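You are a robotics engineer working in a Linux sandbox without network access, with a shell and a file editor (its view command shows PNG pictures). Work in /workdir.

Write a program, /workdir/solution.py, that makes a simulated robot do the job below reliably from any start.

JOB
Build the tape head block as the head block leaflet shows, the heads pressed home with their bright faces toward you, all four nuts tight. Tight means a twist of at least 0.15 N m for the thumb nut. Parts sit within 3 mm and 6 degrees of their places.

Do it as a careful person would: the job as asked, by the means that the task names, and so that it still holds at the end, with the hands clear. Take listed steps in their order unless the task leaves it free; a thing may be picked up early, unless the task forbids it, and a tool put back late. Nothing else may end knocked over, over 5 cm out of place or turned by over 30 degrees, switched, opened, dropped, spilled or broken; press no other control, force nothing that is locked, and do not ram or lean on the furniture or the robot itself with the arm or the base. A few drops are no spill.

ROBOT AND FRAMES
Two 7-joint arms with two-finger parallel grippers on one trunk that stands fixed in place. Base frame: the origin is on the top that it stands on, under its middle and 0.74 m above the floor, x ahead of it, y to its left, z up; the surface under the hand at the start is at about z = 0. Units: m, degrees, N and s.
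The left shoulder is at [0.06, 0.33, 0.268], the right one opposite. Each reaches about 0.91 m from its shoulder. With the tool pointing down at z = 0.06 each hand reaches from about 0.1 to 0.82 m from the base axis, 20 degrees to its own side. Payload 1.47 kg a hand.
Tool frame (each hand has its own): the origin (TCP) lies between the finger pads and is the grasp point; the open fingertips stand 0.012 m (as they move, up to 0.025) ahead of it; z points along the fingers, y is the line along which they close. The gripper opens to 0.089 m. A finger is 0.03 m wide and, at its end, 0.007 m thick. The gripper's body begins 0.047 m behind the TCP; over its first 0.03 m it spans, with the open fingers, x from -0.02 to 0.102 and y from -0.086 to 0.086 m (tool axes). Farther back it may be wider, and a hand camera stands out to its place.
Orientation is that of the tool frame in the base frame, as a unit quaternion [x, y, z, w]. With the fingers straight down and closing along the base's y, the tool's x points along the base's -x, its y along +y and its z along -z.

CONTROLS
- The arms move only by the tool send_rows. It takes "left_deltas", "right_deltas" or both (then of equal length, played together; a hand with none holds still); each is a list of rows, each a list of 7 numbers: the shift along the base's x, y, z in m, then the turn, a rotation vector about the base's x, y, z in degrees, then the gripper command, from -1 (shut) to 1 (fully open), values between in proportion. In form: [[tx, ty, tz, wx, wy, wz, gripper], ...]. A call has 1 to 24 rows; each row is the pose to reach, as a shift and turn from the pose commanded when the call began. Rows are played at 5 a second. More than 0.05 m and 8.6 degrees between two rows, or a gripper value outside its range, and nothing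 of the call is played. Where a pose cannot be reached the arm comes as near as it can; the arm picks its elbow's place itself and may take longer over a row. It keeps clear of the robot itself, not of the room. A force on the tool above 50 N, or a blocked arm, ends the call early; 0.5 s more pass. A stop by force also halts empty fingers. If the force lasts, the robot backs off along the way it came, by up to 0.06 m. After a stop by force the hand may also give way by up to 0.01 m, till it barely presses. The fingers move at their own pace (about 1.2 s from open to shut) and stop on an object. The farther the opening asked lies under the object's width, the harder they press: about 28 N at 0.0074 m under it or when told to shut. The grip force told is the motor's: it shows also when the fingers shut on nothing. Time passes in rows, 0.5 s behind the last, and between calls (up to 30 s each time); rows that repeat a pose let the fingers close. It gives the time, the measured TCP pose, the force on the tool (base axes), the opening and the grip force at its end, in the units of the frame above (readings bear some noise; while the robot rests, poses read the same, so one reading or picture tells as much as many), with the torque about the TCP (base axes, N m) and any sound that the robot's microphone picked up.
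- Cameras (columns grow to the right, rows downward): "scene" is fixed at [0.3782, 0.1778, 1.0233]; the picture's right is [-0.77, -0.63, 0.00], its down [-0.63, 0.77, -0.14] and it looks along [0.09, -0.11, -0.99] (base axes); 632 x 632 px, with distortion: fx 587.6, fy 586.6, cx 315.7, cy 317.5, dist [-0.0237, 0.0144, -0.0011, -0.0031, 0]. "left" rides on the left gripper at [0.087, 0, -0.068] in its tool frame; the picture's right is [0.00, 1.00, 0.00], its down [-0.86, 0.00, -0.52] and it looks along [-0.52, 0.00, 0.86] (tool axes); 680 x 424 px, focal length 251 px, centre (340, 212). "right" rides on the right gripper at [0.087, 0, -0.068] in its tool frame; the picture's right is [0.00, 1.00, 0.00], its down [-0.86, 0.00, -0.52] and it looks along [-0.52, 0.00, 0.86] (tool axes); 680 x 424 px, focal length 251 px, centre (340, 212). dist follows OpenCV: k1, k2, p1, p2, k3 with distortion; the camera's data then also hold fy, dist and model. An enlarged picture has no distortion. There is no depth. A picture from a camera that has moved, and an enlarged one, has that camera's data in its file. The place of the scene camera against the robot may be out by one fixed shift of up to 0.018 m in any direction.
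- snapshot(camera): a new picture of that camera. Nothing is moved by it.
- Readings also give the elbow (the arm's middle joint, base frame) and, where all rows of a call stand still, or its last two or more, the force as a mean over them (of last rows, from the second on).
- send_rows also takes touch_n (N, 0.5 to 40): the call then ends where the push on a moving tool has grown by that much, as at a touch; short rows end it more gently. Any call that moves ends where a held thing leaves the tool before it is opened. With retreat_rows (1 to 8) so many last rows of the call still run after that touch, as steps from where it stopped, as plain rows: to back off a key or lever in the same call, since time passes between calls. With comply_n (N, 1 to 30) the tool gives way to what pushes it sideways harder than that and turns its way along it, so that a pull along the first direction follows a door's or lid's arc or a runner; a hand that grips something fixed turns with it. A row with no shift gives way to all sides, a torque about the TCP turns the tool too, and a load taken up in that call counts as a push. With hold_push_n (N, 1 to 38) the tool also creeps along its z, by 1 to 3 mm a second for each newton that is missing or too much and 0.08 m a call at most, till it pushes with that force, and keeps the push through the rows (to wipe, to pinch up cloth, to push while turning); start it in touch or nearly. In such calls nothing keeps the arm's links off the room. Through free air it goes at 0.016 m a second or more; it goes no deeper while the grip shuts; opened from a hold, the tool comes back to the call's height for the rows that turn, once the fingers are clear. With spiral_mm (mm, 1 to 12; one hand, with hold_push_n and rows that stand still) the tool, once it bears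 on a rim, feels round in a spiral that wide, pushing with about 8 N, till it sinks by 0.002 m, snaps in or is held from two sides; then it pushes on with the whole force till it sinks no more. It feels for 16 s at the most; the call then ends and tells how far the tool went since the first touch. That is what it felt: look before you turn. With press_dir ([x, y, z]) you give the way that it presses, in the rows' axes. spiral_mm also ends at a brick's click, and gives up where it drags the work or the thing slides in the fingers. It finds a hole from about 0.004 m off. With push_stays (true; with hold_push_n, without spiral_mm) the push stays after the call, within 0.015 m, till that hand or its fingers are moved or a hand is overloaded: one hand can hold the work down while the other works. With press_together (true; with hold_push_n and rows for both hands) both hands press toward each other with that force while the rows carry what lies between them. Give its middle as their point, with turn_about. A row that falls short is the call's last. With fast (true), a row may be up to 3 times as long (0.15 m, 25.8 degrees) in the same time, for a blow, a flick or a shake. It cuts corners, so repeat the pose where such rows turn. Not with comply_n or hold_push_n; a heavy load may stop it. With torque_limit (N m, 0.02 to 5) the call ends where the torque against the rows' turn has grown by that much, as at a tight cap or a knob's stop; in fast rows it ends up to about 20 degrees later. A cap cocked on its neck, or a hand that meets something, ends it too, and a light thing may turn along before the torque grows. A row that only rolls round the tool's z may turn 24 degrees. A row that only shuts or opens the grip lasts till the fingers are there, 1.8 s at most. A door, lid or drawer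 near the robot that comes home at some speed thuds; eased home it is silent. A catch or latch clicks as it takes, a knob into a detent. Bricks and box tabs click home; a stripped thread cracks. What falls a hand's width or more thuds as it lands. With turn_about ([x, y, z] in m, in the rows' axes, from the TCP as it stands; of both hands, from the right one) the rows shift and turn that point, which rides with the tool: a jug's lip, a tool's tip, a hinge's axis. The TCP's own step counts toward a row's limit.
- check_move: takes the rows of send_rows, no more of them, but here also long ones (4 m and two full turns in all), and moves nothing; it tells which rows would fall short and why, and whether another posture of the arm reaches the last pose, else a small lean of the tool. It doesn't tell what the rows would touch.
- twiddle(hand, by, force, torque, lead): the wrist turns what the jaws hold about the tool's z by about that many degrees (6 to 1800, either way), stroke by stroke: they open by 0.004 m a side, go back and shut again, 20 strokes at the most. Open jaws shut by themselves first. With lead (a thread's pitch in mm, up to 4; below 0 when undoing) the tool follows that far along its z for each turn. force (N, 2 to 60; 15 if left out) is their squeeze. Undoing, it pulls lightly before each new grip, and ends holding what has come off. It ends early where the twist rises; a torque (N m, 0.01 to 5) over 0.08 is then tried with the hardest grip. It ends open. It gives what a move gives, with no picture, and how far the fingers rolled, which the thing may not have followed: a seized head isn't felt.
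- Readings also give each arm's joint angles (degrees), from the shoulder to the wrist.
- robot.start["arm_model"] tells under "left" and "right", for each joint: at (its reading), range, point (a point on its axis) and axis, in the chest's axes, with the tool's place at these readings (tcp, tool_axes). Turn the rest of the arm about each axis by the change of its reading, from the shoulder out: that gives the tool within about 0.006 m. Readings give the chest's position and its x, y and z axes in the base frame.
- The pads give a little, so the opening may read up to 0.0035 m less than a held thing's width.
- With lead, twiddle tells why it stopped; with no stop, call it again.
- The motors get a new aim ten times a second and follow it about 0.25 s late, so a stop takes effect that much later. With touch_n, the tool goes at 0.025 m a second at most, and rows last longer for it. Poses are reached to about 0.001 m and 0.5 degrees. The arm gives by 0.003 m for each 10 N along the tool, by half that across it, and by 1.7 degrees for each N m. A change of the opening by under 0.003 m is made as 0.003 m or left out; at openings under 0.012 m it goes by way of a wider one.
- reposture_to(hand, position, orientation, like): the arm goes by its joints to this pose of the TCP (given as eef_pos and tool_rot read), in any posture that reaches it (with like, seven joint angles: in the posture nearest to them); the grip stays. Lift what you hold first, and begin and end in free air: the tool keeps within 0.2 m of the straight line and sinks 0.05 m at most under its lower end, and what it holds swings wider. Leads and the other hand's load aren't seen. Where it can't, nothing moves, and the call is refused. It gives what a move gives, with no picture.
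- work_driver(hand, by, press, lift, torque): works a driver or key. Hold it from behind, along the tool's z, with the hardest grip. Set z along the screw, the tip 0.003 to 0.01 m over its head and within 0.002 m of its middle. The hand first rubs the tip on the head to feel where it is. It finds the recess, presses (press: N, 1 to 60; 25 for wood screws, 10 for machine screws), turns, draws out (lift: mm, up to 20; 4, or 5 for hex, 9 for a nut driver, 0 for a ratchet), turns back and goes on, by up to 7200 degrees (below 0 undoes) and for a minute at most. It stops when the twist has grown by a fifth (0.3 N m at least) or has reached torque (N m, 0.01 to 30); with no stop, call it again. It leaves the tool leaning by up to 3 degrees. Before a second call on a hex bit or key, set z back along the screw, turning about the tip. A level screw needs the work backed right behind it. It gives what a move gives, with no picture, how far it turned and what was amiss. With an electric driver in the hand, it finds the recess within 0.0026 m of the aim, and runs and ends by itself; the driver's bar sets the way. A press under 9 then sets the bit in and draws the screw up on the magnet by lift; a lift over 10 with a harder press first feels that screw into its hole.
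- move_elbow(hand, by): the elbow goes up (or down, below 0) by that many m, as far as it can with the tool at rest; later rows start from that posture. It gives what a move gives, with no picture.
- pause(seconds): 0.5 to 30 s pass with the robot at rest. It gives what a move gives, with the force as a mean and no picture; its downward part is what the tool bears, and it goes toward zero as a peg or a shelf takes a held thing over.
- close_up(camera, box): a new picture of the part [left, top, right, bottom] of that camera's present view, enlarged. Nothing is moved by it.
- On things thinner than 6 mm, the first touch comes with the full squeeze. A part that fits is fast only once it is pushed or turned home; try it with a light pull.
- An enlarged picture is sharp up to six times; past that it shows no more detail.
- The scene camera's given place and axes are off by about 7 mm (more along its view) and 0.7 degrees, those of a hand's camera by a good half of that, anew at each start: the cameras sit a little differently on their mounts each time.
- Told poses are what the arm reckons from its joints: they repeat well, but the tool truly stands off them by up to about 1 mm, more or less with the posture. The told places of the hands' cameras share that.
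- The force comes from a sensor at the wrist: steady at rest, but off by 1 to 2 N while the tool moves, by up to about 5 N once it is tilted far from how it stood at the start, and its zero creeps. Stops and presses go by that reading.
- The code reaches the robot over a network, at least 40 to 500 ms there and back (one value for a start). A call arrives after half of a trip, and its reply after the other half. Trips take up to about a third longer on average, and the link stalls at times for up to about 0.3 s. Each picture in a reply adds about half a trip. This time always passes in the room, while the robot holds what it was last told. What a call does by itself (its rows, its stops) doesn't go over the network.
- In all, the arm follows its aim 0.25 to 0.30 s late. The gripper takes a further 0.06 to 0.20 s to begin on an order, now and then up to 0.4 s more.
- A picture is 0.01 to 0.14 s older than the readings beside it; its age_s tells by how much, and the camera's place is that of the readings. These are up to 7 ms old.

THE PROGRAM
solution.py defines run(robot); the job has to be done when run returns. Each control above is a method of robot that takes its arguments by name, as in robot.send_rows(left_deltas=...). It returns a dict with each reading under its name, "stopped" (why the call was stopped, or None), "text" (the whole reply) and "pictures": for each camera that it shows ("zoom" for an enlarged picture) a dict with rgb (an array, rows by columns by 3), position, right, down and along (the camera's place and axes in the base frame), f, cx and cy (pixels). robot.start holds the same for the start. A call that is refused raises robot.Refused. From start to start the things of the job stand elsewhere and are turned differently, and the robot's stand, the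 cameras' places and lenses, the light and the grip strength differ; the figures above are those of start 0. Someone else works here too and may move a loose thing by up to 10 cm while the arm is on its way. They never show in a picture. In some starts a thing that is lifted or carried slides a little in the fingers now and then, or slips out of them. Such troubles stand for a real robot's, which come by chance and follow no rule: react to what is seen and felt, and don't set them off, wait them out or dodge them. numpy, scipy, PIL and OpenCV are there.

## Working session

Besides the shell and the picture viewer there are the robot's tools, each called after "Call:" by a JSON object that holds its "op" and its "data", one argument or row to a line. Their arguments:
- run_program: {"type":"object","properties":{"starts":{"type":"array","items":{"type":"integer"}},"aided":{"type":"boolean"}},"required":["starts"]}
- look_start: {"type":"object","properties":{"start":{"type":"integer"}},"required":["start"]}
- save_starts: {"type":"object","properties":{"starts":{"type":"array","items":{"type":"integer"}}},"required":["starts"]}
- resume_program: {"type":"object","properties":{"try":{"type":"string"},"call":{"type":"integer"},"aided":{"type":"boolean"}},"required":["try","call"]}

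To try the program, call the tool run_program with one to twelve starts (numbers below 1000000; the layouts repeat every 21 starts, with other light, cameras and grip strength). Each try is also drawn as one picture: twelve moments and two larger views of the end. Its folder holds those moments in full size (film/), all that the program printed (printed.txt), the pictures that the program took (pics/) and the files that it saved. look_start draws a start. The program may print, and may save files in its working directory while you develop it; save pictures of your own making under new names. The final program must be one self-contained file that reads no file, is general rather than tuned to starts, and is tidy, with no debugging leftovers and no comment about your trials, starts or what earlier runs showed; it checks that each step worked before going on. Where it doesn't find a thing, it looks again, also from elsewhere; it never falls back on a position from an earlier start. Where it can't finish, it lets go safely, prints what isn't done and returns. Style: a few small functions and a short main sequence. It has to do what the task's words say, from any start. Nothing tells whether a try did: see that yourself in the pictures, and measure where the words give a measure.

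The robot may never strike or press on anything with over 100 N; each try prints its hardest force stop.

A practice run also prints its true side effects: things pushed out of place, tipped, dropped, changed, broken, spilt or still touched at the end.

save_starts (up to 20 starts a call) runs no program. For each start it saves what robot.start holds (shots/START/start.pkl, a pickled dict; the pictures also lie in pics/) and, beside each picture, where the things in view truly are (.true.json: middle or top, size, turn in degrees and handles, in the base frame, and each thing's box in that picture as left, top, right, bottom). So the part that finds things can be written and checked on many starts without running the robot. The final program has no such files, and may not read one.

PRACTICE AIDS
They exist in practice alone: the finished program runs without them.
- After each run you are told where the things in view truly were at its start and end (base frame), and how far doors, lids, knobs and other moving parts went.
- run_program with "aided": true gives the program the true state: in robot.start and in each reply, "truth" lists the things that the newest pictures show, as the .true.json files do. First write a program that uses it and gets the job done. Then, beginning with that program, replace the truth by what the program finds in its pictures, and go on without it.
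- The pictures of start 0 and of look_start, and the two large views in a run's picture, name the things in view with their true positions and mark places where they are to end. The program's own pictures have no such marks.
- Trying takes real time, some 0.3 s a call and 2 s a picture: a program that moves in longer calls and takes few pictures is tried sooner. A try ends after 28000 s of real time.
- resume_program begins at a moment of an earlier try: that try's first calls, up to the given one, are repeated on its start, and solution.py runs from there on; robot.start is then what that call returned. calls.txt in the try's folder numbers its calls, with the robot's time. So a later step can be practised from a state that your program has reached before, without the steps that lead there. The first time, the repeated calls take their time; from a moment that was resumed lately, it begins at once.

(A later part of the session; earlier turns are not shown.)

```bash
cd /workdir/dev; cat src/f_room.py src/g_grasp.py
```

```text
def looking(spot, yaw, tilt, above=0, away=0.25):
    """The tool's pose that shows a spot from so far away, so many degrees above the picture's middle."""
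    return shift(spot) @ pointing_down(yaw, tilt) @ pose(MOUNT) @ shift(-away * turn(X, above)[:3, 2]) @ inv(MOUNT)


class Room:
    """What is known of the bench: the plate, the leaflet, and the parts, loose or fitted."""

    def __init__(self):
        self.plate, self.leaflet, self.loose, self.fitted = None, None, [], []

    @property
    def known(self):
        return self.loose + self.fitted

    def furniture(self, arm):
        """The fixed blocks, and one for the other arm at rest. What has not been seen yet counts as tall."""
        robot = blocks(np.eye(4), ROBOT + [(170, -380 * arm.side, 90, 0, 90, 900)])
        if self.plate is None:
            return np.vstack([robot, blocks(np.eye(4), [(0, 0, 2000, 2000, 0, 280)])])
        steps = [(0, 95 + 3.9 * i, 215, 98 - 3.9 * i, 0, 16.7 * (i + 1)) for i in range(16)]
        return np.vstack([robot, blocks(self.plate, GROUND + PINS), blocks(self.leaflet, steps)])

    def obstacles(self, arm, but=None):
        return np.vstack([self.furniture(arm)] + [t.block() for t in self.known if t is not but])

    def taken(self, spot):
        return any(beside(thing.block(), spot) < 0.006 for thing in self.known)

    def arm_gap(self, arm, joints):
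        return gap(self.furniture(arm), arm.links(joints), 0.055)

    def reach(self, arm, goals):
        """The degrees that the joints have to spare at each goal; below 0 where the arm cannot go."""
        joints, spare = arm.solve(goals)
        return np.where(self.arm_gap(arm, joints) > 0, spare, -1)

    def travel(self, arm, goal):
        """Takes the hand to the goal: up as far as needed, across with room to spare, and down."""
        arm.aim = arm.tool.copy()
        lifts, balls, obstacles = np.array([0, 0.03, 0.06, 0.1, 0.16, 0.25]), arm.balls(), self.obstacles(arm)
        firsts, lasts = (np.array([raised(T, lift) for lift in lifts]) for T in (arm.aim, goal))
        starts, (ends, spare) = arm.solve(firsts)[0], arm.solve(lasts)
        starts[:, 6] += 360 * np.rint((arm.joints[6] - starts[:, 6]) / 360)
        hub = arm.solve(shift(arm.pivots[0] + (0.35, -0.22 * arm.side, 0.06))[None] @ pointing_down(0))[0]
        ways = product(([], list(hub)), np.flatnonzero(distance(arm.chain(starts)[0], firsts) < 2 * MM),
                       np.flatnonzero(spare > -5))
        most, path = 0.002, None
        for via, i, j in sorted(ways, key=lambda way: 0.25 * len(way[0]) + lifts[way[1]] + lifts[way[2]]):
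            joints = arm.through([starts[i], *via, ends[j]])
            across = arm.chain(joints)[0]
            free = min(ball_gap(obstacles, across, balls).min(), self.arm_gap(arm, joints).min() + 0.012)
            if free > most:
                most, path = free, [*line(arm.aim, firsts[i]), *across[1:-1], lasts[j], *line(lasts[j], goal)]
            if free > 0.015:
                break
        if path is None:
            raise Trouble(f"there is no free way for the {arm.name} hand")
        stride = 20 if arm.side > 0 else 5
        for start in range(0, len(path), stride):
            arm.raise_elbow()
            if stopped := arm.play(path[start:start + stride]):
                raise Trouble(stopped)
        if distance(arm.tool, goal) > 0.008:
            raise Trouble(f"the {arm.name} hand did not get where it was sent")

    def viewpoints(self, arm, points, count, slant=40, away=0.19):
        """Tool poses that show the points above the fingers at about that slant, from as many sides as can be."""
        spot = np.mean(points, axis=0)
        options = list(product(range(0, 360, 30), (-15, 0, 15, 30, 45), (0, 16), (away, away + 0.06, away + 0.13)))
        goals = np.array([looking(spot, *option) for option in options])
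        rays, (_, tilts, aboves, ranges) = (goals @ MOUNT)[:, :3, 3] - spot, np.transpose(options)
        sight, obstacles = spot + rays[:, None] * np.linspace(0.2, 1, 17)[:, None], self.obstacles(arm)
        good = (self.reach(arm, goals) > 3) & (ball_gap(obstacles, goals, arm.balls()) > 0.025)
        local = apply(inv(goals @ MOUNT), points)
        good &= (np.abs(local[..., 1] / local[..., 2] + 0.27) < 0.54).all(1)
        cost = 10 * ranges + np.abs(tilts) / 100 + aboves * away / 8 + np.abs(angle(rays, Z) - slant) / 12
        cost = np.where(good, cost + 300 * np.maximum(0, 0.01 - gap(obstacles, sight, 0)), np.inf)
        if not good.any():
            raise Trouble("no view of the place can be had")
        for _ in range(count):
            best = cost.argmin()
            yield goals[best]
            cost += 4 * np.exp(-angle(rays, rays[best]) / 25)


# ---------------------------------------------------------------- grasps

PLAY_ROOM, HOVER = 0.009, 0.045
HEAD_STANCE = 3.5  # degrees: a head let go leaning forward by this much settles back on its narrow foot
TILTS = np.arange(-45, 61, 15)
LEANS = np.array([turn(Y, a) for a in range(0, 360, 15)])


@dataclass
class Grasp:
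    """A way to take a thing: the tool's pose in the part before the jaws close, and the part's in the tool after.

    With a tilt it is to be set down so on the bench; with none it can go on the plate.
    """
    cost: float
    approach: np.ndarray
    hold: np.ndarray
    width: float
    opening: float
    tilt: float | None
    thing: Thing
    arm: Arm = None


def jaw_lines(thing):
    """Frames in the part whose y is a line that the jaws can close along."""
    if not thing.kind.round:
        return [turn(Z, a) for a in range(0, 360, 90)] + [turn(X, 90), turn(X, -90)]
    up = thing.pose[2, :3]
    if abs(up[2]) > 0.99:
        return [turn(Z, a) for a in range(0, 360, 15)]
    level = turn(Z, np.degrees(np.arctan2(up[1], up[0])))
    return [level, level @ turn(Z, 180), level @ turn(X, 90), level @ turn(X, -90)]


def contact(kind, side):
    """The part's width along the y of that frame, and points where both pads can bear on it."""
    corners = np.vstack(kind.shape.corners) @ side[:3, :3]
    low, high = corners[:, 1].min(), corners[:, 1].max()
    ends = corners[corners[:, 1] < low + 0.4 * MM], corners[corners[:, 1] > high - 0.4 * MM]
    box = np.clip([np.max([end.min(0) for end in ends], 0), np.min([end.max(0) for end in ends], 0)], -0.016, 0.016)
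    x, _, z = np.linspace(*box, 8).T
    return high - low, np.array(list(product(x, [(low + high) / 2], z)))


def holds(thing, side):
    """The part's poses in jaws that close along one line, its width there, their cost, and which suit fitting."""
    kind, (width, patch) = thing.kind, contact(thing.kind, side)
    tip, options = fingertips(width), list(product({-3, 0, 2.5, 5, 8, kind.bite}, (0, -4, 4, -8, 8, -12, 12)))
    places = [shift((aside * MM, patch[0, 1], depth * MM - tip)) for depth, aside in options]
    poses = inv(side @ LEANS[:, None] @ np.array(places)).reshape(-1, 4, 4)
    depth, aside = np.tile(options, (len(LEANS), 1)).T
    patch = apply(poses @ side, patch)
    padded = ((np.abs(patch[..., 0]) < 0.014) & (patch[..., 2] < tip - MM)).mean(1)
    square = (poses[:, 2, 2] < -0.99) & (depth == kind.bite) & (aside == 0)
    square &= thing.pose[2, 2] > 0.995 and (kind.round or abs(side[0, 1]) > 0.9)
    return poses, width, np.where(padded > 0.3, 10 * (1 - padded) ** 2 + (aside / 10) ** 2, np.inf), square


def settings(kind, poses, balls):
    """For each way of holding the part: the best tilt for setting it down, and what that costs."""
    tools = np.array([pointing_down(0, tilt) for tilt in TILTS])
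    parts = tools[:, None] @ poses
    lean = angle(parts[..., 2, :3], Z)
    lean = np.minimum(lean, 180 - lean) if kind.attitudes is SPOOL else lean
    lying = np.abs(lean - 90) < 1 if kind.round else is_flat(parts, 1)
    cost = np.select([lean < kind.lean + 1, lean > 179, lying], [lean / 20, 16, 8], np.inf)
    hand = (apply(tools, balls[:, :3])[..., 2] - balls[:, 3]).min(1)
    fall = (parts[..., 2, 3] - kind.depth(parts) - hand[:, None]) / MM
    cost += np.where(fall < (3 if kind.lean else -1), np.maximum(0, fall + 2) / 3, np.inf) + (TILTS[:, None] / 70) ** 2
    return TILTS[cost.argmin(0)], cost.min(0)


def way_out(tools):
    """The steepest way up that runs between the jaws."""
    jaws = tools[..., :3, 1]
    return unit(Z - jaws * jaws[..., 2:])


def grasps(thing, obstacles, to_fit):
    """All grasps that leave the hand room; in some the closing jaws turn the part a little."""
    upright = thing.kind.round and thing.pose[2, 2] > 0.99
    for side, twist in product(jaw_lines(thing), (0,) if upright else (0, 12, -12, 24, -24)):
        poses, width, cost, square = holds(thing, side)
        turned = inv(pose(thing.pose)) @ turn(Z, twist) @ pose(thing.pose)
        opening = contact(thing.kind, turned @ side)[0] + PLAY_ROOM
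        tools, balls = thing.pose @ turned @ inv(poses), hand_balls(width, opening)
        (tilts, setting), square = settings(thing.kind, poses, balls), square & (to_fit and not twist)
        cost = np.where(square, -4, cost + setting) + 2 * (1 + tools[:, 2, 2]) + abs(twist) / 3
        keep = np.flatnonzero(np.isfinite(cost) & (tools[:, 2, 2] < -0.45) & (np.abs(tools[:, 2, 1]) < 0.55))
        for i, free in zip(keep, ball_gap(obstacles, tools[keep], balls) / MM):
            if free > 0.5 and opening < 0.07:
                yield Grasp(cost[i] + 4 / (free + 0.5), turned @ inv(poses[i]), poses[i], width, opening,
                            None if square[i] else tilts[i], thing)


def best_grasp(room, arms, things, to_fit, whim):
    """The best grasp of any of these things, or None. After a failure, whim makes for another choice."""
    found = [grasp for thing in things for grasp in grasps(thing, room.obstacles(arms[0], thing), to_fit)]
    for grasp in found:
        grasp.cost += whim * np.random.random()
    best, found = None, sorted(found, key=lambda grasp: grasp.cost)
    for start, arm in product(range(0, len(found), 300), arms):
        options = found[start:start + 300]
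        if best and best.cost < options[0].cost:
            break
        tools = np.array([grasp.thing.pose @ grasp.approach for grasp in options])
        spare = np.minimum(room.reach(arm, tools), room.reach(arm, raised(tools, 2 * HOVER)) + 4)
        cost = np.where(spare > 0, 3 * np.exp(-np.abs(spare) / 8) + 2 * (arm is not arms[0]), np.inf)
        cost += [grasp.cost for grasp in options]
        if cost.min() < (best.cost if best else np.inf):
            best = replace(options[cost.argmin()], cost=cost.min(), arm=arm)
    return best


def bench_goal(room, arm, tilt, shoulder):
    """The tool's pose that sets its load down on the free bench; one that lies has its top to that shoulder."""
    part, goals = pose(pointing_down(0, tilt) @ arm.load.pose), []
    if arm.load.kind.shape is HEAD and part[2, 2] > 0.99:
        part = part @ turn(X, HEAD_STANCE)
    for x, y, yaw in product((-0.1, -0.03, 0.04, 0.11), (-0.17, -0.23), range(0, 360, 15)):
        spot = apply(room.plate, (x, y, arm.load.kind.depth(part) - 0.03))
        goals.append(shift(spot) @ turn(Z, yaw) @ part @ inv(arm.load.pose))
    goals, obstacles = np.array(goals), room.obstacles(arm)
    parts, obstacles = goals @ arm.load.pose, obstacles[obstacles[:, 5] > room.plate[2, 3] - 0.028]
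    free = np.minimum(ball_gap(obstacles, goals, arm.balls()), gap(obstacles, parts[:, None, :3, 3], 0.015))
    spare = np.minimum(room.reach(arm, goals), room.reach(arm, raised(goals, 2 * HOVER)))
    cost = -100 * free - np.minimum(spare, 30) / 10 + 3 * distance(goals, arm.tool)
    cost -= 4 * (parts[:, :2, 2] * unit(shoulder[:2] - parts[:, :2, 3])).sum(1)
    cost[(free < 0.005) | (spare < 0)] = np.inf
    if np.isinf(cost.min()):
        raise Trouble("there is no free place on the bench")
    return goals[cost.argmin()]


def seat_yaw(room, arm, seat):
    """How the load is best turned on its seat, for the fingers to have room and the wrist to be easy."""
    yaws = arm.load.kind.yaws
    goals = np.array([seat @ turn(Z, yaw) @ inv(arm.load.pose) for yaw in yaws])
    free = ball_gap(room.obstacles(arm), goals, hand_balls(arm.width, arm.width + PLAY_ROOM))
    return yaws[np.argmax(np.minimum(free / MM, 6) + np.minimum(room.reach(arm, goals), 50) / 10)]
```

```bash
cd /workdir/dev; cat src/h_job.py
```

```text
# ---------------------------------------------------------------- the job

@dataclass
class Step:
    """A part, its seat on the plate (mm), and how far over the seat it meets its socket or post."""
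    kind: Kind
    seat: tuple
    entry: float
    yaw: float = 0

    def on(self, plate):
        return plate @ shift(np.multiply(self.seat, MM)) @ turn(Z, self.yaw)

    def height_of(self, thing, plate):
        """How far (mm) the thing stands over this seat, if it is in line with it."""
        seat = self.on(plate)
        twist = min(self.kind.twist(thing.pose, seat @ turn(Z, yaw)) for yaw in self.kind.yaws)
        *aside, over = (thing.at - seat[:3, 3]) / MM
        return over if thing.kind is self.kind and twist < 6 and norm(aside) < 2.5 else np.inf


STEPS = [Step(ERASE, (-44, 25, 11), 8), Step(RECORD, (0, 25, 11), 8), Step(PLAY, (44, 25, 11), 8),
         Step(SHIELD, (44, 25, 13.5), 22),
         Step(COLLAR, (-105, -31, 6), 39), Step(COLLAR, (105, -31, 6), 39),
         Step(GUIDE, (-84, 27, 15.5), 50), Step(GUIDE, (84, 27, 15.5), 50),
         Step(COVER, (0, 27, 35), 19, yaw=90), Step(IDLER, (-105, -31, 20), 27), Step(PINCH, (105, -31, 20), 27),
         Step(NUT, (-84, 27, 46), 11), Step(NUT, (84, 27, 46), 11),
         Step(NUT, (-105, -31, 35), 11), Step(NUT, (105, -31, 35), 11)]
# Tiles to search, in the plate's frame: x, y, half length, half width.
TRAY = [(x, 0.05, 0.105, 0.18) for x in (0.315, 0.105, -0.105, -0.315)]
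BENCH = [(x, -0.23, 0.18, 0.105) for x in (0.18, -0.18)]
TORQUES, PITCH = (0.3, 0.3, 0.3, 0.23, 0.19), 1.0


class Eyes:
    """Finds things and keeps the room's lists true. One arm works at a time; the other rests."""

    def __init__(self, robot):
        self.room, self.left, self.right = Room(), Arm(robot, "left", 1), Arm(robot, "right", -1)
        self.arm, self.surveys, self.barren, self.last_seen = self.right, 0, [], None

    def use(self, arm):
        if arm is not self.arm:
            self.room.travel(self.arm, self.arm.rest)
            self.arm = arm
        return arm

    def look(self, points, margin, goal=None, but=None):
        if goal is not None:
            self.room.travel(self.arm, goal)
        view = self.arm.look(points, margin)
        view.blockers += [(thing.kind.shape, thing.pose) for thing in self.room.known
                          if thing is not but and norm(thing.at - view.focus) < margin + 0.1]
        return view

    def overview(self, aside=0.0):
        """Two pictures of the whole bench."""
        self.use(self.left)
        goals = shift((0.47, 0.12, 0.42)) @ pointing_down(-90, 35), shift((0.42, -0.05, 0.42)) @ pointing_down(0, 25)
        return [self.look((0.5, -0.1, 0), 1, shift((aside, 0, 0)) @ goal) for goal in goals]

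    def calibrate(self, arm):
        """Finds how the arm's camera sits on its mount; returns the plate's pose as that arm sees it."""
        self.use(arm)
        plate = self.room.plate
        views = [self.look(apply(plate, PLATE.edges[:, :3]), 0.015, looking(plate[:3, 3], arm.side * yaw, tilt))
                 for yaw, tilt in ((-110, -15), (-110, 45), (-20, 25), (90, -15), (90, 25))]
        arm.mount_error, plate = fit_mount(views, plate)
        for view in views:
            view.camera = view.told @ arm.mount_error
        return pose(frame(Z, plate[:3, 0]), plate[:3, 3]) if agreement(PLATE, plate, views)[1] > 0.6 else None

    def find_kit(self):
        """Finds the plate and the leaflet, and brings both cameras into one frame."""
        room = self.room
        for aside in (0, 0.08, -0.08):
            views = self.overview(aside)
            room.plate = find(PLATE, shift((0.5, 0, 0.03)), views[:1], 200, 180)
            room.leaflet = find(LEAFLET, room.plate @ shift((0, 0.24, -0.03)), views, 160, 20)
            room.plate = self.calibrate(self.left)
            other = None if room.plate is None else self.calibrate(self.right)
            if other is not None:
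                self.right.offset = (room.plate - other)[:3, 3]
                room.leaflet = find(LEAFLET, room.plate @ shift((0, 0.24, -0.03)), self.overview(), 160, 20)
                return
        raise Trouble("the plate cannot be found")

    def inspect(self, kinds, spot, heights=range(-10, 13, 2), expected=None):
        """Looks closely at what rests near a spot, from three sides, and notes it if it is one of these kinds."""
        room, middle = self.room, spot + (max(heights) + min(heights) + 20) / 2 * MM * Z
        radius = max(max(kind.size) for kind in kinds) / 2 * MM
        goals = list(room.viewpoints(self.arm, middle + np.insert(circle(0.7 * radius, 8), 2, 0, 1), 3))
        views = [self.look(middle, radius + (20 + max(heights) / 4) * MM, goal) for goal in goals]
        offsets, thing = lattice(20, 1.5, heights), None
        if expected is not None:
            thing = refined(Thing(kinds[0], search(kinds[0].shape, expected[None], views, offsets)[0][0]), views)
        if thing is None or thing.share < 0.65:
            thing = recognise(kinds, spot, views, offsets, 16, room.known)
        if thing.sure and not any(map(thing.same_as, room.known)):
            room.loose.append(thing)
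            return thing
        return None

    def missing(self):
        return Counter(step.kind for step in STEPS) - Counter(t.kind for t in self.room.known)

    def scan(self, x, y, *half):
        """Pictures a tile of the bench: forgets what has gone from it, and scores the spots where something is new."""
        room = self.room
        corners = apply(room.plate, np.insert(rectangle(*np.multiply(half, 2) + 0.03, x, y), 2, -0.02, 1))
        view = self.look(corners, 0, next(room.viewpoints(self.arm, corners, 1, (0, 25, 15)[self.surveys % 3], 0.36)))
        view.blockers = view.blockers[:1]
        for thing in list(room.loose):
            if (np.abs(apply(inv(room.plate), thing.at)[:2] - (x, y)) <= half).all() and refind(thing, view) is None:
                room.loose.remove(thing)
        return [(recognise(SMALL, spot, [view], lattice(18, 1.2), 4, room.known).score, spot)
                for spot in blobs(view, room.plate, x, y, *half) if not room.taken(spot)]

    def promise(self, score, spot):
        """Spots that were inspected in vain count for less, and so does the plate's own print."""
        on_plate = spot[2] > self.room.plate[2, 3] - MM
        return score - 25 * on_plate - 15 * sum(norm(spot - barren) < 0.02 for barren in self.barren)

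    def survey(self, tiles):
        """Scans the tiles and inspects the likeliest spots, until too many have come to nothing."""
        room, hints, patience = self.room, [], len(self.barren) + len(tiles)
        for tile in tiles:
            with suppress(Trouble):
                hints += self.scan(*tile)
        if COVER in self.missing() and (cover := recognise([COVER], Z, self.overview(), None, 4, [])).sure:
            self.inspect([COVER], cover.at - 0.01 * Z)
        for score, spot in sorted(hints, key=lambda hint: -self.promise(*hint)):
            if score > 0 and self.missing() and len(self.barren) <= patience and not room.taken(spot):
                with suppress(Trouble):
                    if not self.inspect(SMALL, spot):
                        self.barren.append(spot)

    def take_stock(self):
        """Looks round the place of the last trouble, over the tray and on the bench, till no part is missing."""
        self.use(self.left).opening = FULL_WIDTH
        near = [] if self.last_seen is None else [(*apply(inv(self.room.plate), self.last_seen)[:2], 0.12, 0.12)]
        for tiles in (near, TRAY, BENCH, TRAY):
            self.survey(tiles)
            if not self.missing():
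                return
            self.surveys += tiles is BENCH


class Hands(Eyes):
    """Takes parts up, turns them upright and fits them."""

    def follow(self, thing):
        """Measures the thing again from just over it; it may have been moved."""
        view = self.look(thing.at, (max(thing.kind.size) / 2 + 14) * MM, but=thing)
        T = refind(thing, view)
        if T is None:
            self.room.loose.remove(thing)
            raise Trouble(f"the {thing.kind.name} is no longer where it was")
        thing.pose = T

    def feel(self, goal, force):
        """Goes slowly to the goal or until it touches; returns how far short it stopped."""
        return distance(self.arm.tool, goal) if self.arm.move(goal, 0.003, touch_n=force) else 0

    def pick(self, grasp):
        arm, thing, self.last_seen = self.use(grasp.arm), grasp.thing, grasp.thing.at
        arm.opening, way = grasp.opening, way_out(thing.pose @ grasp.approach)
        self.room.travel(arm, shift(HOVER * way) @ thing.pose @ grasp.approach)
        self.follow(thing)
        goal = thing.pose @ grasp.approach
        arm.move(shift((HOVER - 0.005) * way) @ goal)
        short = self.feel(goal, 5)
        self.room.loose.remove(thing)
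        if short > 0.004:
            raise Trouble(f"the fingers met something on their way to the {thing.kind.name}")
        if short:
            arm.move(shift(MM * way) @ arm.aim)
        arm.grip(0)
        if not grasp.width - 0.004 < arm.width < grasp.opening - PLAY_ROOM + 0.003:
            arm.grip(grasp.opening)
            raise Trouble(f"the jaws did not close on the {thing.kind.name}")
        offset = apply(inv(arm.tool), (goal @ grasp.hold)[:3, 3])
        arm.load = Thing(thing.kind, pose(grasp.hold, (offset[0], grasp.hold[1, 3], offset[2])))

    def lift(self):
        if self.arm.move(shift(HOVER * way_out(self.arm.aim)) @ self.arm.aim, 0.01):
            raise Trouble(f"the {self.arm.load.kind.name} did not come up")

    def let_go(self):
        arm, self.last_seen = self.arm, (self.arm.tool @ (self.arm.load.pose if self.arm.load else np.eye(4)))[:3, 3]
        arm.grip(arm.width + PLAY_ROOM)
        arm.load = None
        arm.move(shift(HOVER * way_out(arm.aim)) @ arm.aim, 0.015)

    def set_down(self, tilt):
        """Puts the load on the bench and looks how it has come to rest."""
        arm, kind = self.arm, self.arm.load.kind
        goal = bench_goal(self.room, arm, tilt, self.left.pivots[0])
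        self.room.travel(arm, raised(goal, 0.025))
        self.feel(raised(goal, -0.004), 2.5)
        self.let_go()
        if not self.inspect([kind], ground(self.room.plate, self.last_seen), range(-4, 5, 2)):
            raise Trouble(f"the {kind.name} is not where it was set down")

    def line_up(self, step):
        """Carries the load over its seat and looks at both; returns the tool's pose that has it home."""
        arm, room, shape = self.arm, self.room, step.kind.shape
        seat = step.on(room.plate)
        spin = turn(Z, seat_yaw(room, arm, seat))
        room.travel(arm, raised(seat @ spin @ inv(arm.load.pose), step.entry * MM + 0.025))
        view, held = self.look(ground(room.plate, seat[:3, 3]), 0.08), arm.tool @ arm.load.pose
        slide = max((0, 3, 6, 9, 12), key=lambda mm: agreement(shape, raised(held, -mm * MM), [view])[0] - mm)
        arm.load.pose = raised(arm.load.pose, slide * MM)
        view.blockers.append((shape, arm.tool @ arm.load.pose))
        plate = fit(PLATE, room.plate, [view], (1, 1, 0.1, 0.01, 0.01, 0.2), (2, 1, 0.5, 0.5))
        return step.on(plate) @ spin @ inv(arm.load.pose)

    def press(self, step):
        """Pushes the load down its socket or post until it takes the force; the arm gives 0.4 mm to the newton."""
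        self.feel(raised(self.arm.aim, -(step.entry + 0.4 * step.kind.push) * MM), step.kind.push)

    def enter(self, step, goal):
        """Lowers the load into its socket or over its post, feeling round for it if it meets the rim."""
        arm, inside = self.arm, (step.entry - 3) * MM
        for spiral in (3, 5):
            arm.move(raised(goal, (step.entry + 8) * MM), 0.01)
            if self.feel(goal, 4) < inside:
                return self.press(step)
            arm.play([arm.aim] * 5, hold_push_n=step.kind.push, spiral_mm=spiral)
            if (arm.tool - goal)[2, 3] < inside:
                return
            arm.rise(0.008)
        raise Trouble(f"the {step.kind.name} did not find its place")

    def tighten(self):
        """Runs the nut in the jaws down until it takes the torque; a weak grip may prove only the lesser ones."""
        for torque in TORQUES:
            if stopped := self.arm.twiddle(by=1080, force=15, torque=torque, lead=PITCH):
                return "torque" in stopped
        return False

    def clear_way(self, things, whim):
        """A grasp that takes a neighbour of these things away to the bench."""
        near = [other for other in self.room.loose
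                if other not in things and min(norm(other.at - thing.at) for thing in things) < 0.07]
        return best_grasp(self.room, (self.left, self.right), near, False, whim)

    def advance(self, step, whim):
        """Brings a part one move nearer to its seat; returns it once it is seen to be home."""
        room = self.room
        things = [thing for thing in room.loose if thing.kind is step.kind]
        if not things:
            raise Trouble(f"no {step.kind.name} can be found")
        begun = [thing for thing in things if step.height_of(thing, room.plate) < step.entry - 3]
        grasp = best_grasp(room, (self.left, self.right), begun or things, True, whim) or self.clear_way(things, whim)
        if grasp is None:
            raise Trouble(f"the {step.kind.name} cannot be gripped")
        self.pick(grasp)
        if grasp.tilt is not None:
            self.lift()
            return self.set_down(grasp.tilt)
        if begun:
            self.press(step)
        else:
            self.lift()
            self.enter(step, self.line_up(step))
        fast = step.kind is not NUT or self.tighten()
        self.let_go()
        seat = step.on(room.plate)
        thing = self.inspect([step.kind], seat[:3, 3] - step.kind.depth(seat) * Z, range(-2, step.entry + 4), seat)
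        if not (thing and fast and abs(step.height_of(thing, room.plate)) < 2.5):
            raise Trouble(f"the {step.kind.name} is not home")
        return thing

    def make_safe(self):
        """Ends with the hand empty and lifted."""
        arm = self.arm
        if arm.load and arm.width > 0.008:
            tilts, _ = settings(arm.load.kind, arm.load.pose[None], hand_balls(arm.width, arm.width + PLAY_ROOM))
            self.set_down(tilts[0])
        elif arm.load or arm.aim[2, 3] < 0.1:
            self.let_go()

    def carry_out(self, step):
        troubles, thing = 0, None
        for _ in range(14):
            try:
                if thing is False:
                    self.make_safe()
                    self.take_stock()
                thing = self.advance(step, troubles)
            except Trouble as trouble:
                print(f"Trying again: {trouble}.")
                troubles, thing = troubles + 1, False
            if thing:
                self.room.loose.remove(thing)
                self.room.fitted.append(Thing(step.kind, step.on(self.room.plate)))
                return
        raise Trouble(f"the {step.kind.name} could not be fitted")


def run(robot):
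    hands = Hands(robot)
    try:
        hands.find_kit()
        hands.take_stock()
        for step in STEPS:
            hands.carry_out(step)
        print("The head block is built.")
    except (Trouble, robot.Refused) as trouble:
        left = ", ".join(step.kind.name for step in STEPS[len(hands.room.fitted):])
        print(f"Stopped: {trouble}. Not fitted: {left}.")
    for finish in (hands.make_safe, lambda: hands.room.travel(hands.arm, hands.arm.rest)):
        try:
            finish()
        except (Trouble, robot.Refused) as trouble:
            print(f"Could not clear away: {trouble}.")
```

```bash
cd /workdir/dev; cat spy.py dbg.py opt.py lab.py tr.sh mk.sh py ed.py; cat x2.py
```

```text
# ======== development only ========
import time, json, traceback
OPT=globals().get('OPT',{})
_View=View
class View(_View):
    def __init__(s,picture,*a,**k): super().__init__(picture,*a,**k); s.picture=picture; s.n=SPY.n
LOG=[]; T0=time.time()
class Spy:
    def __init__(s,r): s.r=r; s.start=r.start; s.Refused=r.Refused; s.truth=[]; s.n=0; s.clock=0; s.last=None; s.troubles=0
    def __getattr__(s,n):
        def f(**k):
            if time.time()-T0>OPT.get('limit',6000) or s.troubles>OPT.get('troubles',5): raise RuntimeError('cut off')
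            s.n+=1; x=getattr(s.r,n)(**k); s.clock=x.get('clock',s.clock)
            if n=='close_up': s.truth=x.get('truth',[])
            t=' | '.join(l for l in x['text'].split('\n') if not l.startswith(('right_','left_','chest','right j','left j','clock')))
            if n!='close_up' and (x.get('stopped') or 'heard' in t or n=='twiddle'): say('   >',n,{a:b for a,b in k.items() if 'deltas' not in a and a!='hand'},t.split('; the commanded')[0][:230],'F',np.round(x.get('left_ft_force',0)).tolist())
            return x
        return f
def say(*a): print(f'[{SPY.n} {SPY.clock:.0f}s r{time.time()-T0:.0f}]',*a,flush=True)
def mm(p): return (np.asarray(p)*1e3).round(1).tolist()
def true_of(kind,at):
    ts=[t for t in SPY.truth if t['name']==kind.name]
    if not ts: return None
    return min(ts,key=lambda t:norm(np.subtract(t['centre'],at)))
def middle(kind,T): return apply(T,[0,0,-0.004]) if kind.shape is HEAD else T[:3,3]
def vs(kind,T):
    t=true_of(kind,T[:3,3])
    return f"{kind.name} {mm(T[:3,3])} t{angle(T[:3,2],Z):.0f} y{np.degrees(np.arctan2(T[1,0],T[0,0])):.0f}"+(f" err {mm(middle(kind,T)-t['centre'])} true t{t['tilt']} y{t['yaw']}" if t else '')
def wrap(cls,name,after=None,before=None):
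    f=getattr(cls,name)
    def g(s,*a,**k):
        if before: before(s,*a,**k)
        r=f(s,*a,**k)
        if after: after(s,r,*a,**k)
        return r
    setattr(cls,name,g)
def log_view(s,v,*a,**k):
    LOG.append(dict(n=v.n,by=sys._getframe(2).f_code.co_name,arm=s.arm.name,width=s.arm.width,focus=v.focus,told=v.told,camera=v.camera,truth=SPY.truth,joints=s.arm.joints,plate=s.room.plate,
        load=s.arm.load and (s.arm.load.kind.name,s.arm.load.pose),loose=[(t.kind.name,t.pose) for t in s.room.loose],fitted=[(t.kind.name,t.pose) for t in s.room.fitted]))
    if len(LOG)%10==0: pickle.dump(LOG,open('log.pkl','wb'))
import sys
wrap(Eyes,'look',log_view)
wrap(Eyes,'find_kit',lambda s,r:say('kit',es(s.room.plate),es(s.room.leaflet),mm(s.right.offset)))
_rec=recognise
def recognise(kinds,spot,views,*a):
    t=_rec(kinds,spot,views,*a)
    if len(views)>1: say('  see',vs(t.kind,t.pose),f'{t.score:.0f} {t.share:.2f}')
    return t
wrap(Eyes,'take_stock',lambda s,r:say('stock missing',[k.name for k in s.missing()],len(s.room.loose)))
_agr=agreement
def agreement(shape,T,views):
    r=_agr(shape,T,views); who=sys._getframe(1).f_code.co_name
    if who=='calibrate' or who=='refind' and r[1]<0.62: say('  agree',who,mm(T[:3,3]),round(r[1],2))
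    return r
wrap(Hands,'follow',lambda s,r,t:say('  follow',vs(t.kind,t.pose)))
def tell(s,g):
    T=g.thing.pose@g.approach
    say(f"PICK {g.thing.kind.name} {g.arm.name} cost {g.cost:.1f} w{g.width*1e3:.0f}/{g.opening*1e3-9:.0f} tilt {angle(T[:3,2],-Z):.0f} camz {T[2,0]:.2f} s {g.hold[0,3]*1e3:.0f} d {(fingertips(g.width)-g.hold[2,3])*1e3:.1f} put {g.tilt}")
wrap(Hands,'pick',lambda s,r,g:say('  gripped',round(s.arm.width*1e3,1),mm(s.arm.load.pose[:3,3]),s.arm.joints.round().tolist()),tell)
wrap(Hands,'feel',lambda s,r,g,f:r and say('  short',round(r*1e3,1)))
def pre_line(s,st): SPY.H=s.arm.load.pose.copy()
def hand(s,r,st):
    k=s.arm.load.kind; t=true_of(k,s.arm.tool[:3,3]); H=SPY.H
    say('  lined',mm((r-s.arm.aim)[:2,3]),'slide',mm((s.arm.load.pose-H)[2,3]),'true',t and (mm(apply(inv(s.arm.tool),t['centre'])-middle(k,H)),t['tilt']))
wrap(Hands,'line_up',hand,pre_line)
def ent(s,r,st,g): SPY.goal=g; say('  entered',mm((s.arm.tool-g)[:3,3]))
wrap(Hands,'enter',ent)
def lg(s):
    if getattr(SPY,'__dict__').get('goal') is not None: say('  pushed',mm((s.arm.tool-SPY.goal)[:3,3])); SPY.goal=None
wrap(Hands,'let_go',None,lg)
wrap(Hands,'carry_out',lambda s,r,st:say('DONE',st.kind.name))
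_ref=refined
def refined(thing,views):
    t=_ref(thing,views)
    if sys._getframe(1).f_code.co_name=='inspect': say('  seat',vs(t.kind,t.pose),f'{t.score:.0f} {t.share:.2f}')
    return t
_co=Hands.carry_out
def carry(s,st):
    if [i for i,x in enumerate(STEPS) if x is st][0] not in OPT.get('skip',()): _co(s,st)
Hands.carry_out=carry
def count_trouble(s,r): SPY.troubles+=1
wrap(Hands,'make_safe',count_trouble)
_run=run
def run(robot):
    global SPY; SPY=Spy(robot)
    out=sys.stdout; sys.stdout=open('trace.txt','w')
    try: (globals().get('choose',lambda r:None)(robot) or _run)(SPY)
    except Exception as e: print(e) if 'cut off' in str(e) else traceback.print_exc(file=sys.stdout)
    finally:
        pickle.dump(LOG,open('log.pkl','wb')); sys.stdout.close(); sys.stdout=out
        L=open('trace.txt').read().split('\n'); print(sum('DONE' in l for l in L),'done;',sum('Trying' in l for l in L),'retries;',L[-2][:150],round(time.time()-T0))

import pickle
np.set_printoptions(precision=4,suppress=True,linewidth=170)
def es(T): return f"{(T[:3,3]*1e3).round(1)} {Rotation.from_matrix(T[:3,:3]).as_euler('xyz',degrees=True).round(1)}"
def draw(v,items):
    im=np.ascontiguousarray(v.picture['rgb'][...,::-1])
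    for shape,T in items:
        for u in v.outline(shape,T)[1]: cv2.circle(im,tuple(np.round(u*16).astype(int).tolist()),10,(0,255,0),-1,cv2.LINE_AA,4)
    return im
def tile(ims,cols,sc=0.7,out='/tmp/a.png'):
    ims=[cv2.resize(i,None,fx=sc,fy=sc,interpolation=cv2.INTER_AREA) for i in ims]
    H=max(i.shape[0] for i in ims);W=max(i.shape[1] for i in ims); M=np.zeros(((len(ims)+cols-1)//cols*H,cols*W,3),np.uint8)
    for k,i in enumerate(ims): M[k//cols*H:k//cols*H+i.shape[0],k%cols*W:k%cols*W+i.shape[1]]=i
    cv2.imwrite(out,M)
OPT=dict(limit=3900,troubles=8)
from off import *
import os
FILES=sorted(f[13:] for f in glob.glob('/workdir/dev/src/*.py'))+['dbg.py']
G=load(*FILES); globals().update({k:v for k,v in G.items() if not k.startswith('__')})
from lay import layout
def data(s):
    LOG,truth,err,plate=pickle.load(open(sorted(glob.glob(f'/workdir/runs/*_start{s}/log.pkl'))[-1],'rb'))
    for l in LOG:
        p=l['picture']; told=shift(p['position'])@frame(p['along'],p['right'])
        l['view']=v=View(p,told,told@err,l['focus'],[(finger_shape(l['width']),told@inv(MOUNT))]); v.picture=p
    return LOG,plate
import json
KN={k.name:k for k in (ERASE,RECORD,PLAY,SHIELD,GUIDE,COLLAR,IDLER,PINCH,NUT,COVER)}
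def rundir(s): return sorted(glob.glob(f'/workdir/runs/*_start{s}'))[-1] if isinstance(s,int) else s
def logs(s):
    d=rundir(s); LOG=pickle.load(open(d+'/log.pkl','rb'))
    fs=sorted(glob.glob(d+'/pics/*_zoom.png'),key=lambda f:int(os.path.basename(f).split('_')[0]))
    for l,f in zip(LOG,fs): l['file']=f
    return LOG
def vw(l,blockers=True,but=None):
    p=json.load(open(l['file'][:-3]+'json')); p['rgb']=np.ascontiguousarray(cv2.imread(l['file'])[...,::-1])
    v=View(p,l['told'],l['camera'],l['focus'],[(finger_shape(l['width']),l['told']@inv(MOUNT))]); v.picture=p
    if blockers: v.blockers+=[(KN[n].shape,T) for n,T in l['loose']+l['fitted'] if 0.006<norm(T[:3,3]-l['focus'])<0.13]
    return v
def between(LOG,a,b): return [l for l in LOG if a<l['n']<=b]
#!/bin/sh
# tr.sh start [from call] [to call]
f=$(ls -d /workdir/runs/*_start$1 | tail -1)/trace.txt
awk -v a=${2:-0} -v b=${3:-99999} '{ if (match($0,/^\[[0-9]+/)) n=substr($0,2,RLENGTH-1)+0; if (n>=a && n<=b) print }' $f | grep -v -E "agree follow|changed by as much|gripped" | sed -E 's/ r[0-9]+\]/]/; s/  +/ /g; s/, /,/g; s/send_rows //; s/the (left|right) tool went since the first touch/went/; s/stopped in row [0-9]+ \((left|right) hand\)://; s/it sank and bears again.*/sank/' | cut -c1-${4:-150}
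#!/bin/sh
cd /workdir/dev; cat "$@" > ../solution.py
#!/bin/sh
# runs a script (or stdin) with the lab on the path
cd /workdir/dev; OMP_NUM_THREADS=1 PYTHONPATH=/workdir/dev:$PYTHONPATH exec python "$@"
def sub(f,a,b):
    s=open('/workdir/dev/src/'+f).read(); assert s.count(a)==1,(f,a,s.count(a)); open('/workdir/dev/src/'+f,'w').write(s.replace(a,b))
def cut(f,a,b,new):
    s=open('/workdir/dev/src/'+f).read(); i=s.index(a); j=s.index(b,i) if b else len(s); open('/workdir/dev/src/'+f,'w').write(s[:i]+new+s[j:])

def choose(robot):
    for t in robot.start['truth']:
        if t['name']=='erase head' and any(norm(np.subtract(t['centre'][:2],p))<0.003 for p in ((0.695,-0.029),(0.399,0.103),(0.687,0.021))): return stand_test
def stand_test(robot):
    global grasps
    h=Hands(robot); h.find_kit(); h.take_stock(); all_grasps=grasps; OPT['troubles']=99; OPT['limit']=3600
    rng=np.random.default_rng()
    for k in range(60):
        try:
            things=[t for t in h.room.loose if t.kind is ERASE]
            up=things and things[0].pose[2,2]>0.99; bias=0; want=None
            grasps=all_grasps
            if up:
                want=rng.choice([0,45,60]); bias=rng.choice([-3,-1.5,0,1.5,3,4.5])
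                grasps=lambda *a:(g for g in all_grasps(*a) if g.tilt==want and abs(g.approach[0,1])>0.999 and g.approach[1,2]<0.01)
            g=best_grasp(h.room,(h.left,),things,False,0)
            if g is None: say('no grasp',want); continue
            h.pick(g); h.lift()
            upright=(pointing_down(0,g.tilt)@h.arm.load.pose)[2,2]>0.99
            h.arm.load.pose=h.arm.load.pose; 
            _bg=bench_goal
            def biased(room,arm,tilt,sh):
                G=_bg(room,arm,tilt,sh); P=G@arm.load.pose@shift((0,0.0024,-0.019))
                return P@turn(X,bias)@inv(P)@G
            globals()['bench_goal']=biased
            try: h.set_down(g.tilt)
            finally:
                globals()['bench_goal']=_bg
                if upright: say('STAND from_up',bool(up),'tilt',g.tilt,'bias',bias,'ok',any(t.kind is ERASE and t.pose[2,2]>0.99 for t in h.room.loose))
        except Trouble as e:
            print('Trying again',e); h.make_safe(); h.take_stock()
```

```bash
cd /workdir/dev; ./tr.sh 246 0 99999 140 | head -120
```

```text
[24 46s] agree calibrate [464.6,-5.8,29.3] 0.96
[53 91s] agree calibrate [466.7,-6.2,29.0] 0.97
[64 113s] kit [464.6 -5.8 29.3] [ 0. 0. 179.8] [ 477.7 -242. 0.9] [ 0. -0. -180.] [-2.1,0.4,0.4]
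[68 122s] see head cover [465.4,-126.4,27.9] t1 y90 err [0.4,-1.4,0.9] true t0 y180.0 314 0.77
[77 143s] see head cover [464.3,-125.7,26.5] t0 y-90 err [-0.7,-0.7,-0.5] true t0 y180.0 400 0.88
[95 226s] see pinch roller [233.2,49.0,17.2] t0 y74 err [-0.8,-1.0,-0.8] true t0 y-55.0 79 0.71
[103 247s] see hum shield [117.0,58.9,22.7] t0 y150 err [-1.0,-1.1,-1.3] true t0 y150.0 74 0.80
[116 283s] see idler roller [808.2,-46.9,17.8] t0 y36 err [-0.8,-0.9,-0.2] true t0 y-22.0 121 0.90
[127 320s] see play head [802.6,7.3,19.8] t90 y-36 err [-0.1,-0.5,-1.2] true t90 y-36.0 64 0.76
[137 346s] see record head [533.8,90.5,10.1] t90 y91 err [-0.2,-0.6,-0.9] true t90 y91.0 67 0.77
[146 374s] see erase head [830.2,97.7,10.5] t180 y178 err [0.2,-1.3,-0.5] true t180 y179.0 58 0.70
[156 402s] see thumb nut [230.6,-150.7,16.8] t0 y-1 err [-0.4,-0.7,-0.2] true t0 y79.0 53 0.84
[165 430s] see thumb nut [691.1,-162.6,17.2] t0 y-1 err [-0.9,-0.6,0.2] true t0 y-142.0 51 0.83
[174 459s] see tape guide [331.4,-146.6,25.3] t0 y156 err [-0.6,-0.6,-0.7] true t0 y-64.0 85 0.90
[182 487s] see tape guide [284.4,-10.6,25.3] t0 y104 err [-0.6,-0.6,-0.7] true t0 y180.0 86 0.91
[191 521s] see thumb nut [286.4,-160.7,16.9] t0 y1 err [-0.6,-0.7,-0.1] true t0 y-160.0 50 0.82
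[201 548s] see thumb nut [776.7,-191.3,14.6] t90 y180 err [84.7,-29.3,-2.4] true t0 y-142.0 10 0.49
[209 574s] see nylon collar [219.5,-19.8,15.4] t0 y143 err [-0.5,-0.8,-0.6] true t0 y162.0 45 0.84
[219 608s] see nylon collar [736.5,-88.3,15.4] t0 y71 err [-0.5,-1.3,-0.6] true t0 y-114.0 50 0.90
[226 630s] see thumb nut [809.7,-185.4,23.2] t90 y-0 err [117.7,-23.4,6.2] true t0 y-142.0 9 0.48
[235 658s] see record head [635.9,48.5,11.0] t90 y-0 err [105.9,-38.5,0.0] true t90 y91.0 14 0.47
[250 699s] see nylon collar [762.6,42.8,20.2] t90 y-2 err [25.6,129.8,4.2] true t0 y-114.0 -1 0.38
[262 733s] see thumb nut [393.6,-209.8,10.8] t44 y1 err [-0.4,0.2,-0.2] true t43 y-130.0 41 0.86
[262 733s] stock missing [] 15
[262 733s] PICK erase head left cost 22.3 w22/26 tilt 60 camz 0.87 s -4 d 0.0 put -30
[265 749s] follow erase head [829.6,98.0,10.5] t180 y179 err [-0.4,-1.0,-0.5] true t180 y179.0
[274 769s] short 3.8
[283 785s] see erase head [565.9,221.7,10.0] t88 y-105 err [-0.3,-0.4,-1.1] true t90 y-104.0 56 0.75
[283 785s] PICK erase head left cost 7.9 w22/22 tilt 34 camz -0.44 s 4 d -3.0 put 60
[286 796s] follow erase head [565.9,221.9,10.0] t88 y-105 err [-0.2,-0.1,-1.1] true t90 y-104.0
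[293 817s] short 4.3
[303 836s] see erase head [580.3,181.5,6.1] t90 y-120 err [-0.2,-7.5,-4.9] true t90 y-19.0 -2 0.39
Trying again: the erase head is not where it was set down.
[315 864s] see erase head [577.8,194.4,10.0] t90 y-20 err [-0.6,-0.4,-1.0] true t90 y-19.0 71 0.76
[315 864s] stock missing [] 15
[315 864s] PICK erase head left cost 6.3 w22/22 tilt 30 camz -0.50 s 4 d 2.5 put 60
[317 878s] follow erase head [577.7,193.8,10.0] t90 y-19 err [-0.6,-0.9,-1.0] true t90 y-19.0
[325 897s] short 4.6
[335 916s] see erase head [545.6,174.2,10.7] t90 y-98 err [3.6,-1.3,-0.3] true t90 y94.0 20 0.51
Trying again: the erase head is not where it was set down.
[346 940s] see erase head [541.6,174.7,10.8] t90 y-98 err [-0.3,-0.7,-0.2] true t90 y94.0 69 0.76
[346 940s] stock missing [] 15
[346 940s] PICK erase head left cost 4.7 w21/21 tilt 30 camz -0.50 s 0 d 2.5 put 60
[348 953s] follow erase head [541.3,174.3,10.8] t90 y-91 err [-0.7,-1.1,-0.2] true t90 y94.0
[356 969s] short 5.4
[366 988s] see erase head [546.0,182.9,10.6] t90 y49 err [4.0,3.3,-0.4] true t90 y54.0 11 0.46
Trying again: the erase head is not where it was set down.
[377 1012s] see erase head [541.0,178.9,10.2] t90 y53 err [-0.8,-0.6,-0.8] true t90 y54.0 74 0.76
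[377 1012s] stock missing [] 15
[377 1012s] PICK erase head left cost 6.0 w22/22 tilt 30 camz -0.50 s 4 d 2.5 put 60
[379 1028s] follow erase head [541.6,178.8,10.2] t90 y54 err [-0.1,-0.5,-0.8] true t90 y54.0
[386 1048s] short 4.8
[396 1067s] see erase head [545.9,170.6,10.4] t90 y74 err [6.2,-3.1,-0.6] true t90 y86.0 3 0.42
Trying again: the erase head is not where it was set down.
[407 1093s] see erase head [538.8,173.4,11.0] t90 y-109 err [-0.9,-0.3,0.0] true t90 y86.0 67 0.75
[407 1093s] stock missing [] 15
[407 1093s] PICK erase head left cost 4.6 w21/21 tilt 30 camz -0.50 s 0 d 2.5 put 60
[409 1106s] follow erase head [539.3,172.9,11.0] t90 y-103 err [-0.5,-0.9,0.0] true t90 y86.0
[417 1123s] short 5.3
[427 1142s] see erase head [545.5,172.5,5.2] t90 y59 err [-2.0,-0.5,-5.8] true t90 y60.0 16 0.49
Trying again: the erase head is not where it was set down.
[438 1167s] see erase head [539.6,176.1,10.2] t90 y58 err [-1.0,-1.0,-0.8] true t90 y60.0 75 0.76
[438 1167s] stock missing [] 15
[438 1167s] PICK erase head left cost 8.3 w22/22 tilt 30 camz -0.50 s 0 d 2.5 put 60
[440 1182s] follow erase head [540.3,176.2,10.2] t90 y59 err [-0.2,-0.8,-0.8] true t90 y60.0
[447 1201s] short 4.9
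[459 1222s] see erase head [546.3,183.3,11.2] t90 y-144 err [2.7,2.1,0.2] true t90 y-156.0 12 0.47
Trying again: the erase head is not where it was set down.
[471 1248s] see erase head [542.4,180.6,10.2] t90 y48 err [-0.6,-0.1,-0.8] true t90 y-156.0 67 0.75
[471 1248s] stock missing [] 15
[471 1248s] PICK erase head left cost 6.3 w21/21 tilt 30 camz -0.50 s -0 d 0.0 put 60
[474 1265s] follow erase head [542.9,180.2,10.2] t90 y47 err [-0.1,-0.4,-0.8] true t90 y-156.0
[481 1284s] short 4.0
[493 1305s] see erase head [567.2,170.1,14.3] t40 y-123 err [-0.6,-0.2,-0.7] true t41 y-122.0 64 0.85
[493 1305s] PICK erase head left cost 1.5 w22/22 tilt 10 camz 0.17 s 0 d 8.0 put -30
[495 1313s] follow erase head [566.5,171.0,14.3] t40 y-122 err [-1.3,0.7,-0.7] true t41 y-122.0
[501 1326s] short 4.2
[510 1342s] see erase head [567.6,221.9,18.9] t0 y-106 err [-0.4,-1.1,-0.1] true t0 y-105.0 73 0.83
[510 1342s] PICK erase head left cost 0.4 w22/22 tilt 0 camz -0.00 s -0 d 5.0 put None
[512 1351s] follow erase head [567.4,222.1,18.9] t0 y-105 err [-0.6,-0.9,-0.1] true t0 y-105.0
[516 1358s] > {}  the held thing left the tool F [1.0,1.0,0.0]
Trying again: the erase head did not come up.
[527 1380s] see erase head [545.5,241.9,10.1] t90 y41 err [-5.2,4.9,0.1] true t90 y-138.0 43 0.65
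[527 1380s] stock missing [] 15
[527 1380s] PICK erase head left cost 7.4 w22/22 tilt 30 camz -0.50 s -4 d -3.0 put 60
[529 1394s] follow erase head [544.3,242.3,10.1] t90 y43 err [-6.4,5.2,0.1] true t90 y-138.0
[546 1428s] see erase head [568.5,161.3,10.7] t180 y153 err [-0.5,-0.7,-0.3] true t180 y153.0 66 0.74
[546 1428s] PICK erase head left cost 15.7 w21/21 tilt 30 camz -0.50 s -4 d -3.0 put 60
[548 1436s] follow erase head [567.9,161.4,10.7] t180 y154 err [-1.1,-0.6,-0.3] true t180 y153.0
[555 1452s] short 4.4
[566 1472s] see erase head [565.9,223.1,10.9] t90 y131 err [-1.3,-0.1,-0.1] true t90 y-57.0 75 0.79
[566 1472s] PICK erase head left cost 6.4 w21/21 tilt 60 camz 0.87 s -8 d 5.0 put -30
[568 1480s] follow erase head [566.1,223.1,10.9] t90 y132 err [-1.1,-0.1,-0.1] true t90 y-57.0
[575 1496s] short 3.8
[585 1516s] see erase head [566.1,222.7,19.1] t0 y-104 err [-0.9,-0.3,0.1] true t0 y-103.0 72 0.82
[585 1516s] PICK erase head left cost 1.1 w22/22 tilt 0 camz 0.00 s -0 d 5.0 put None
[587 1523s] follow erase head [565.9,222.5,19.1] t0 y-103 err [-1.1,-0.5,0.1] true t0 y-103.0
[593 1534s] lined [0.3,0.1] slide 0.0 true ([-0.0,-0.8,-0.1],1)
[595 1537s] short 7.8
[596 1544s] > {'hold_push_n': 20,'spiral_mm': 3} went: [-0.0005,0.0001,-0.0065] | heard: snap |  sank
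[596 1544s] entered [0.4,-0.1,0.7]
[596 1544s] pushed [0.4,-0.1,0.7]
[606 1562s] seat erase head [508.4,-31.2,41.1] t0 y178 err [-0.6,-0.2,0.1] true t0 y180.0 71 0.82
[606 1562s] DONE erase head
[606 1562s] PICK record head left cost 9.5 w30/30 tilt 2 camz -0.04 s 8 d 5.0 put 0
[608 1568s] follow record head [533.2,90.8,10.1] t90 y90 err [-0.8,-0.2,0.1] true t90 y91.0
[615 1585s] short 4.6
[625 1604s] see record head [564.9,161.5,9.8] t90 y-105 err [-0.2,-0.6,-0.2] true t90 y-105.0 68 0.77
[625 1604s] PICK record head left cost 4.6 w22/22 tilt 31 camz -0.50 s 4 d 0.0 put 60
[628 1618s] follow record head [565.6,161.7,9.8] t90 y-105 err [0.5,-0.3,-0.2] true t90 y-105.0
[635 1633s] > {} heard: thud |  the held thing left the tool F [1.0,1.0,0.0]
Trying again:  the held thing left the tool; the commanded pose is now the measured one.
[648 1664s] see record head [564.2,163.8,19.0] t0 y-31 err [-0.8,-0.2,-0.0] true t0 y-31.0 66 0.82
[648 1664s] stock missing [] 14
[648 1664s] PICK record head left cost -3.4 w22/22 tilt 0 camz -0.00 s -0 d 5.0 put None
[650 1676s] follow record head [564.2,163.4,19.0] t0 y-31 err [-0.8,-0.6,-0.0] true t0 y-31.0
[657 1690s] lined [0.6,-0.2] slide 0.0 true ([-0.2,-0.9,0.1],0)
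[659 1693s] short 7.8
[660 1702s] > {'hold_push_n': 20,'spiral_mm': 3} went: [-0.0016,0.0,-0.0071] | heard: snap |  sank
[660 1702s] entered [-0.3,-1.0,0.5]
```

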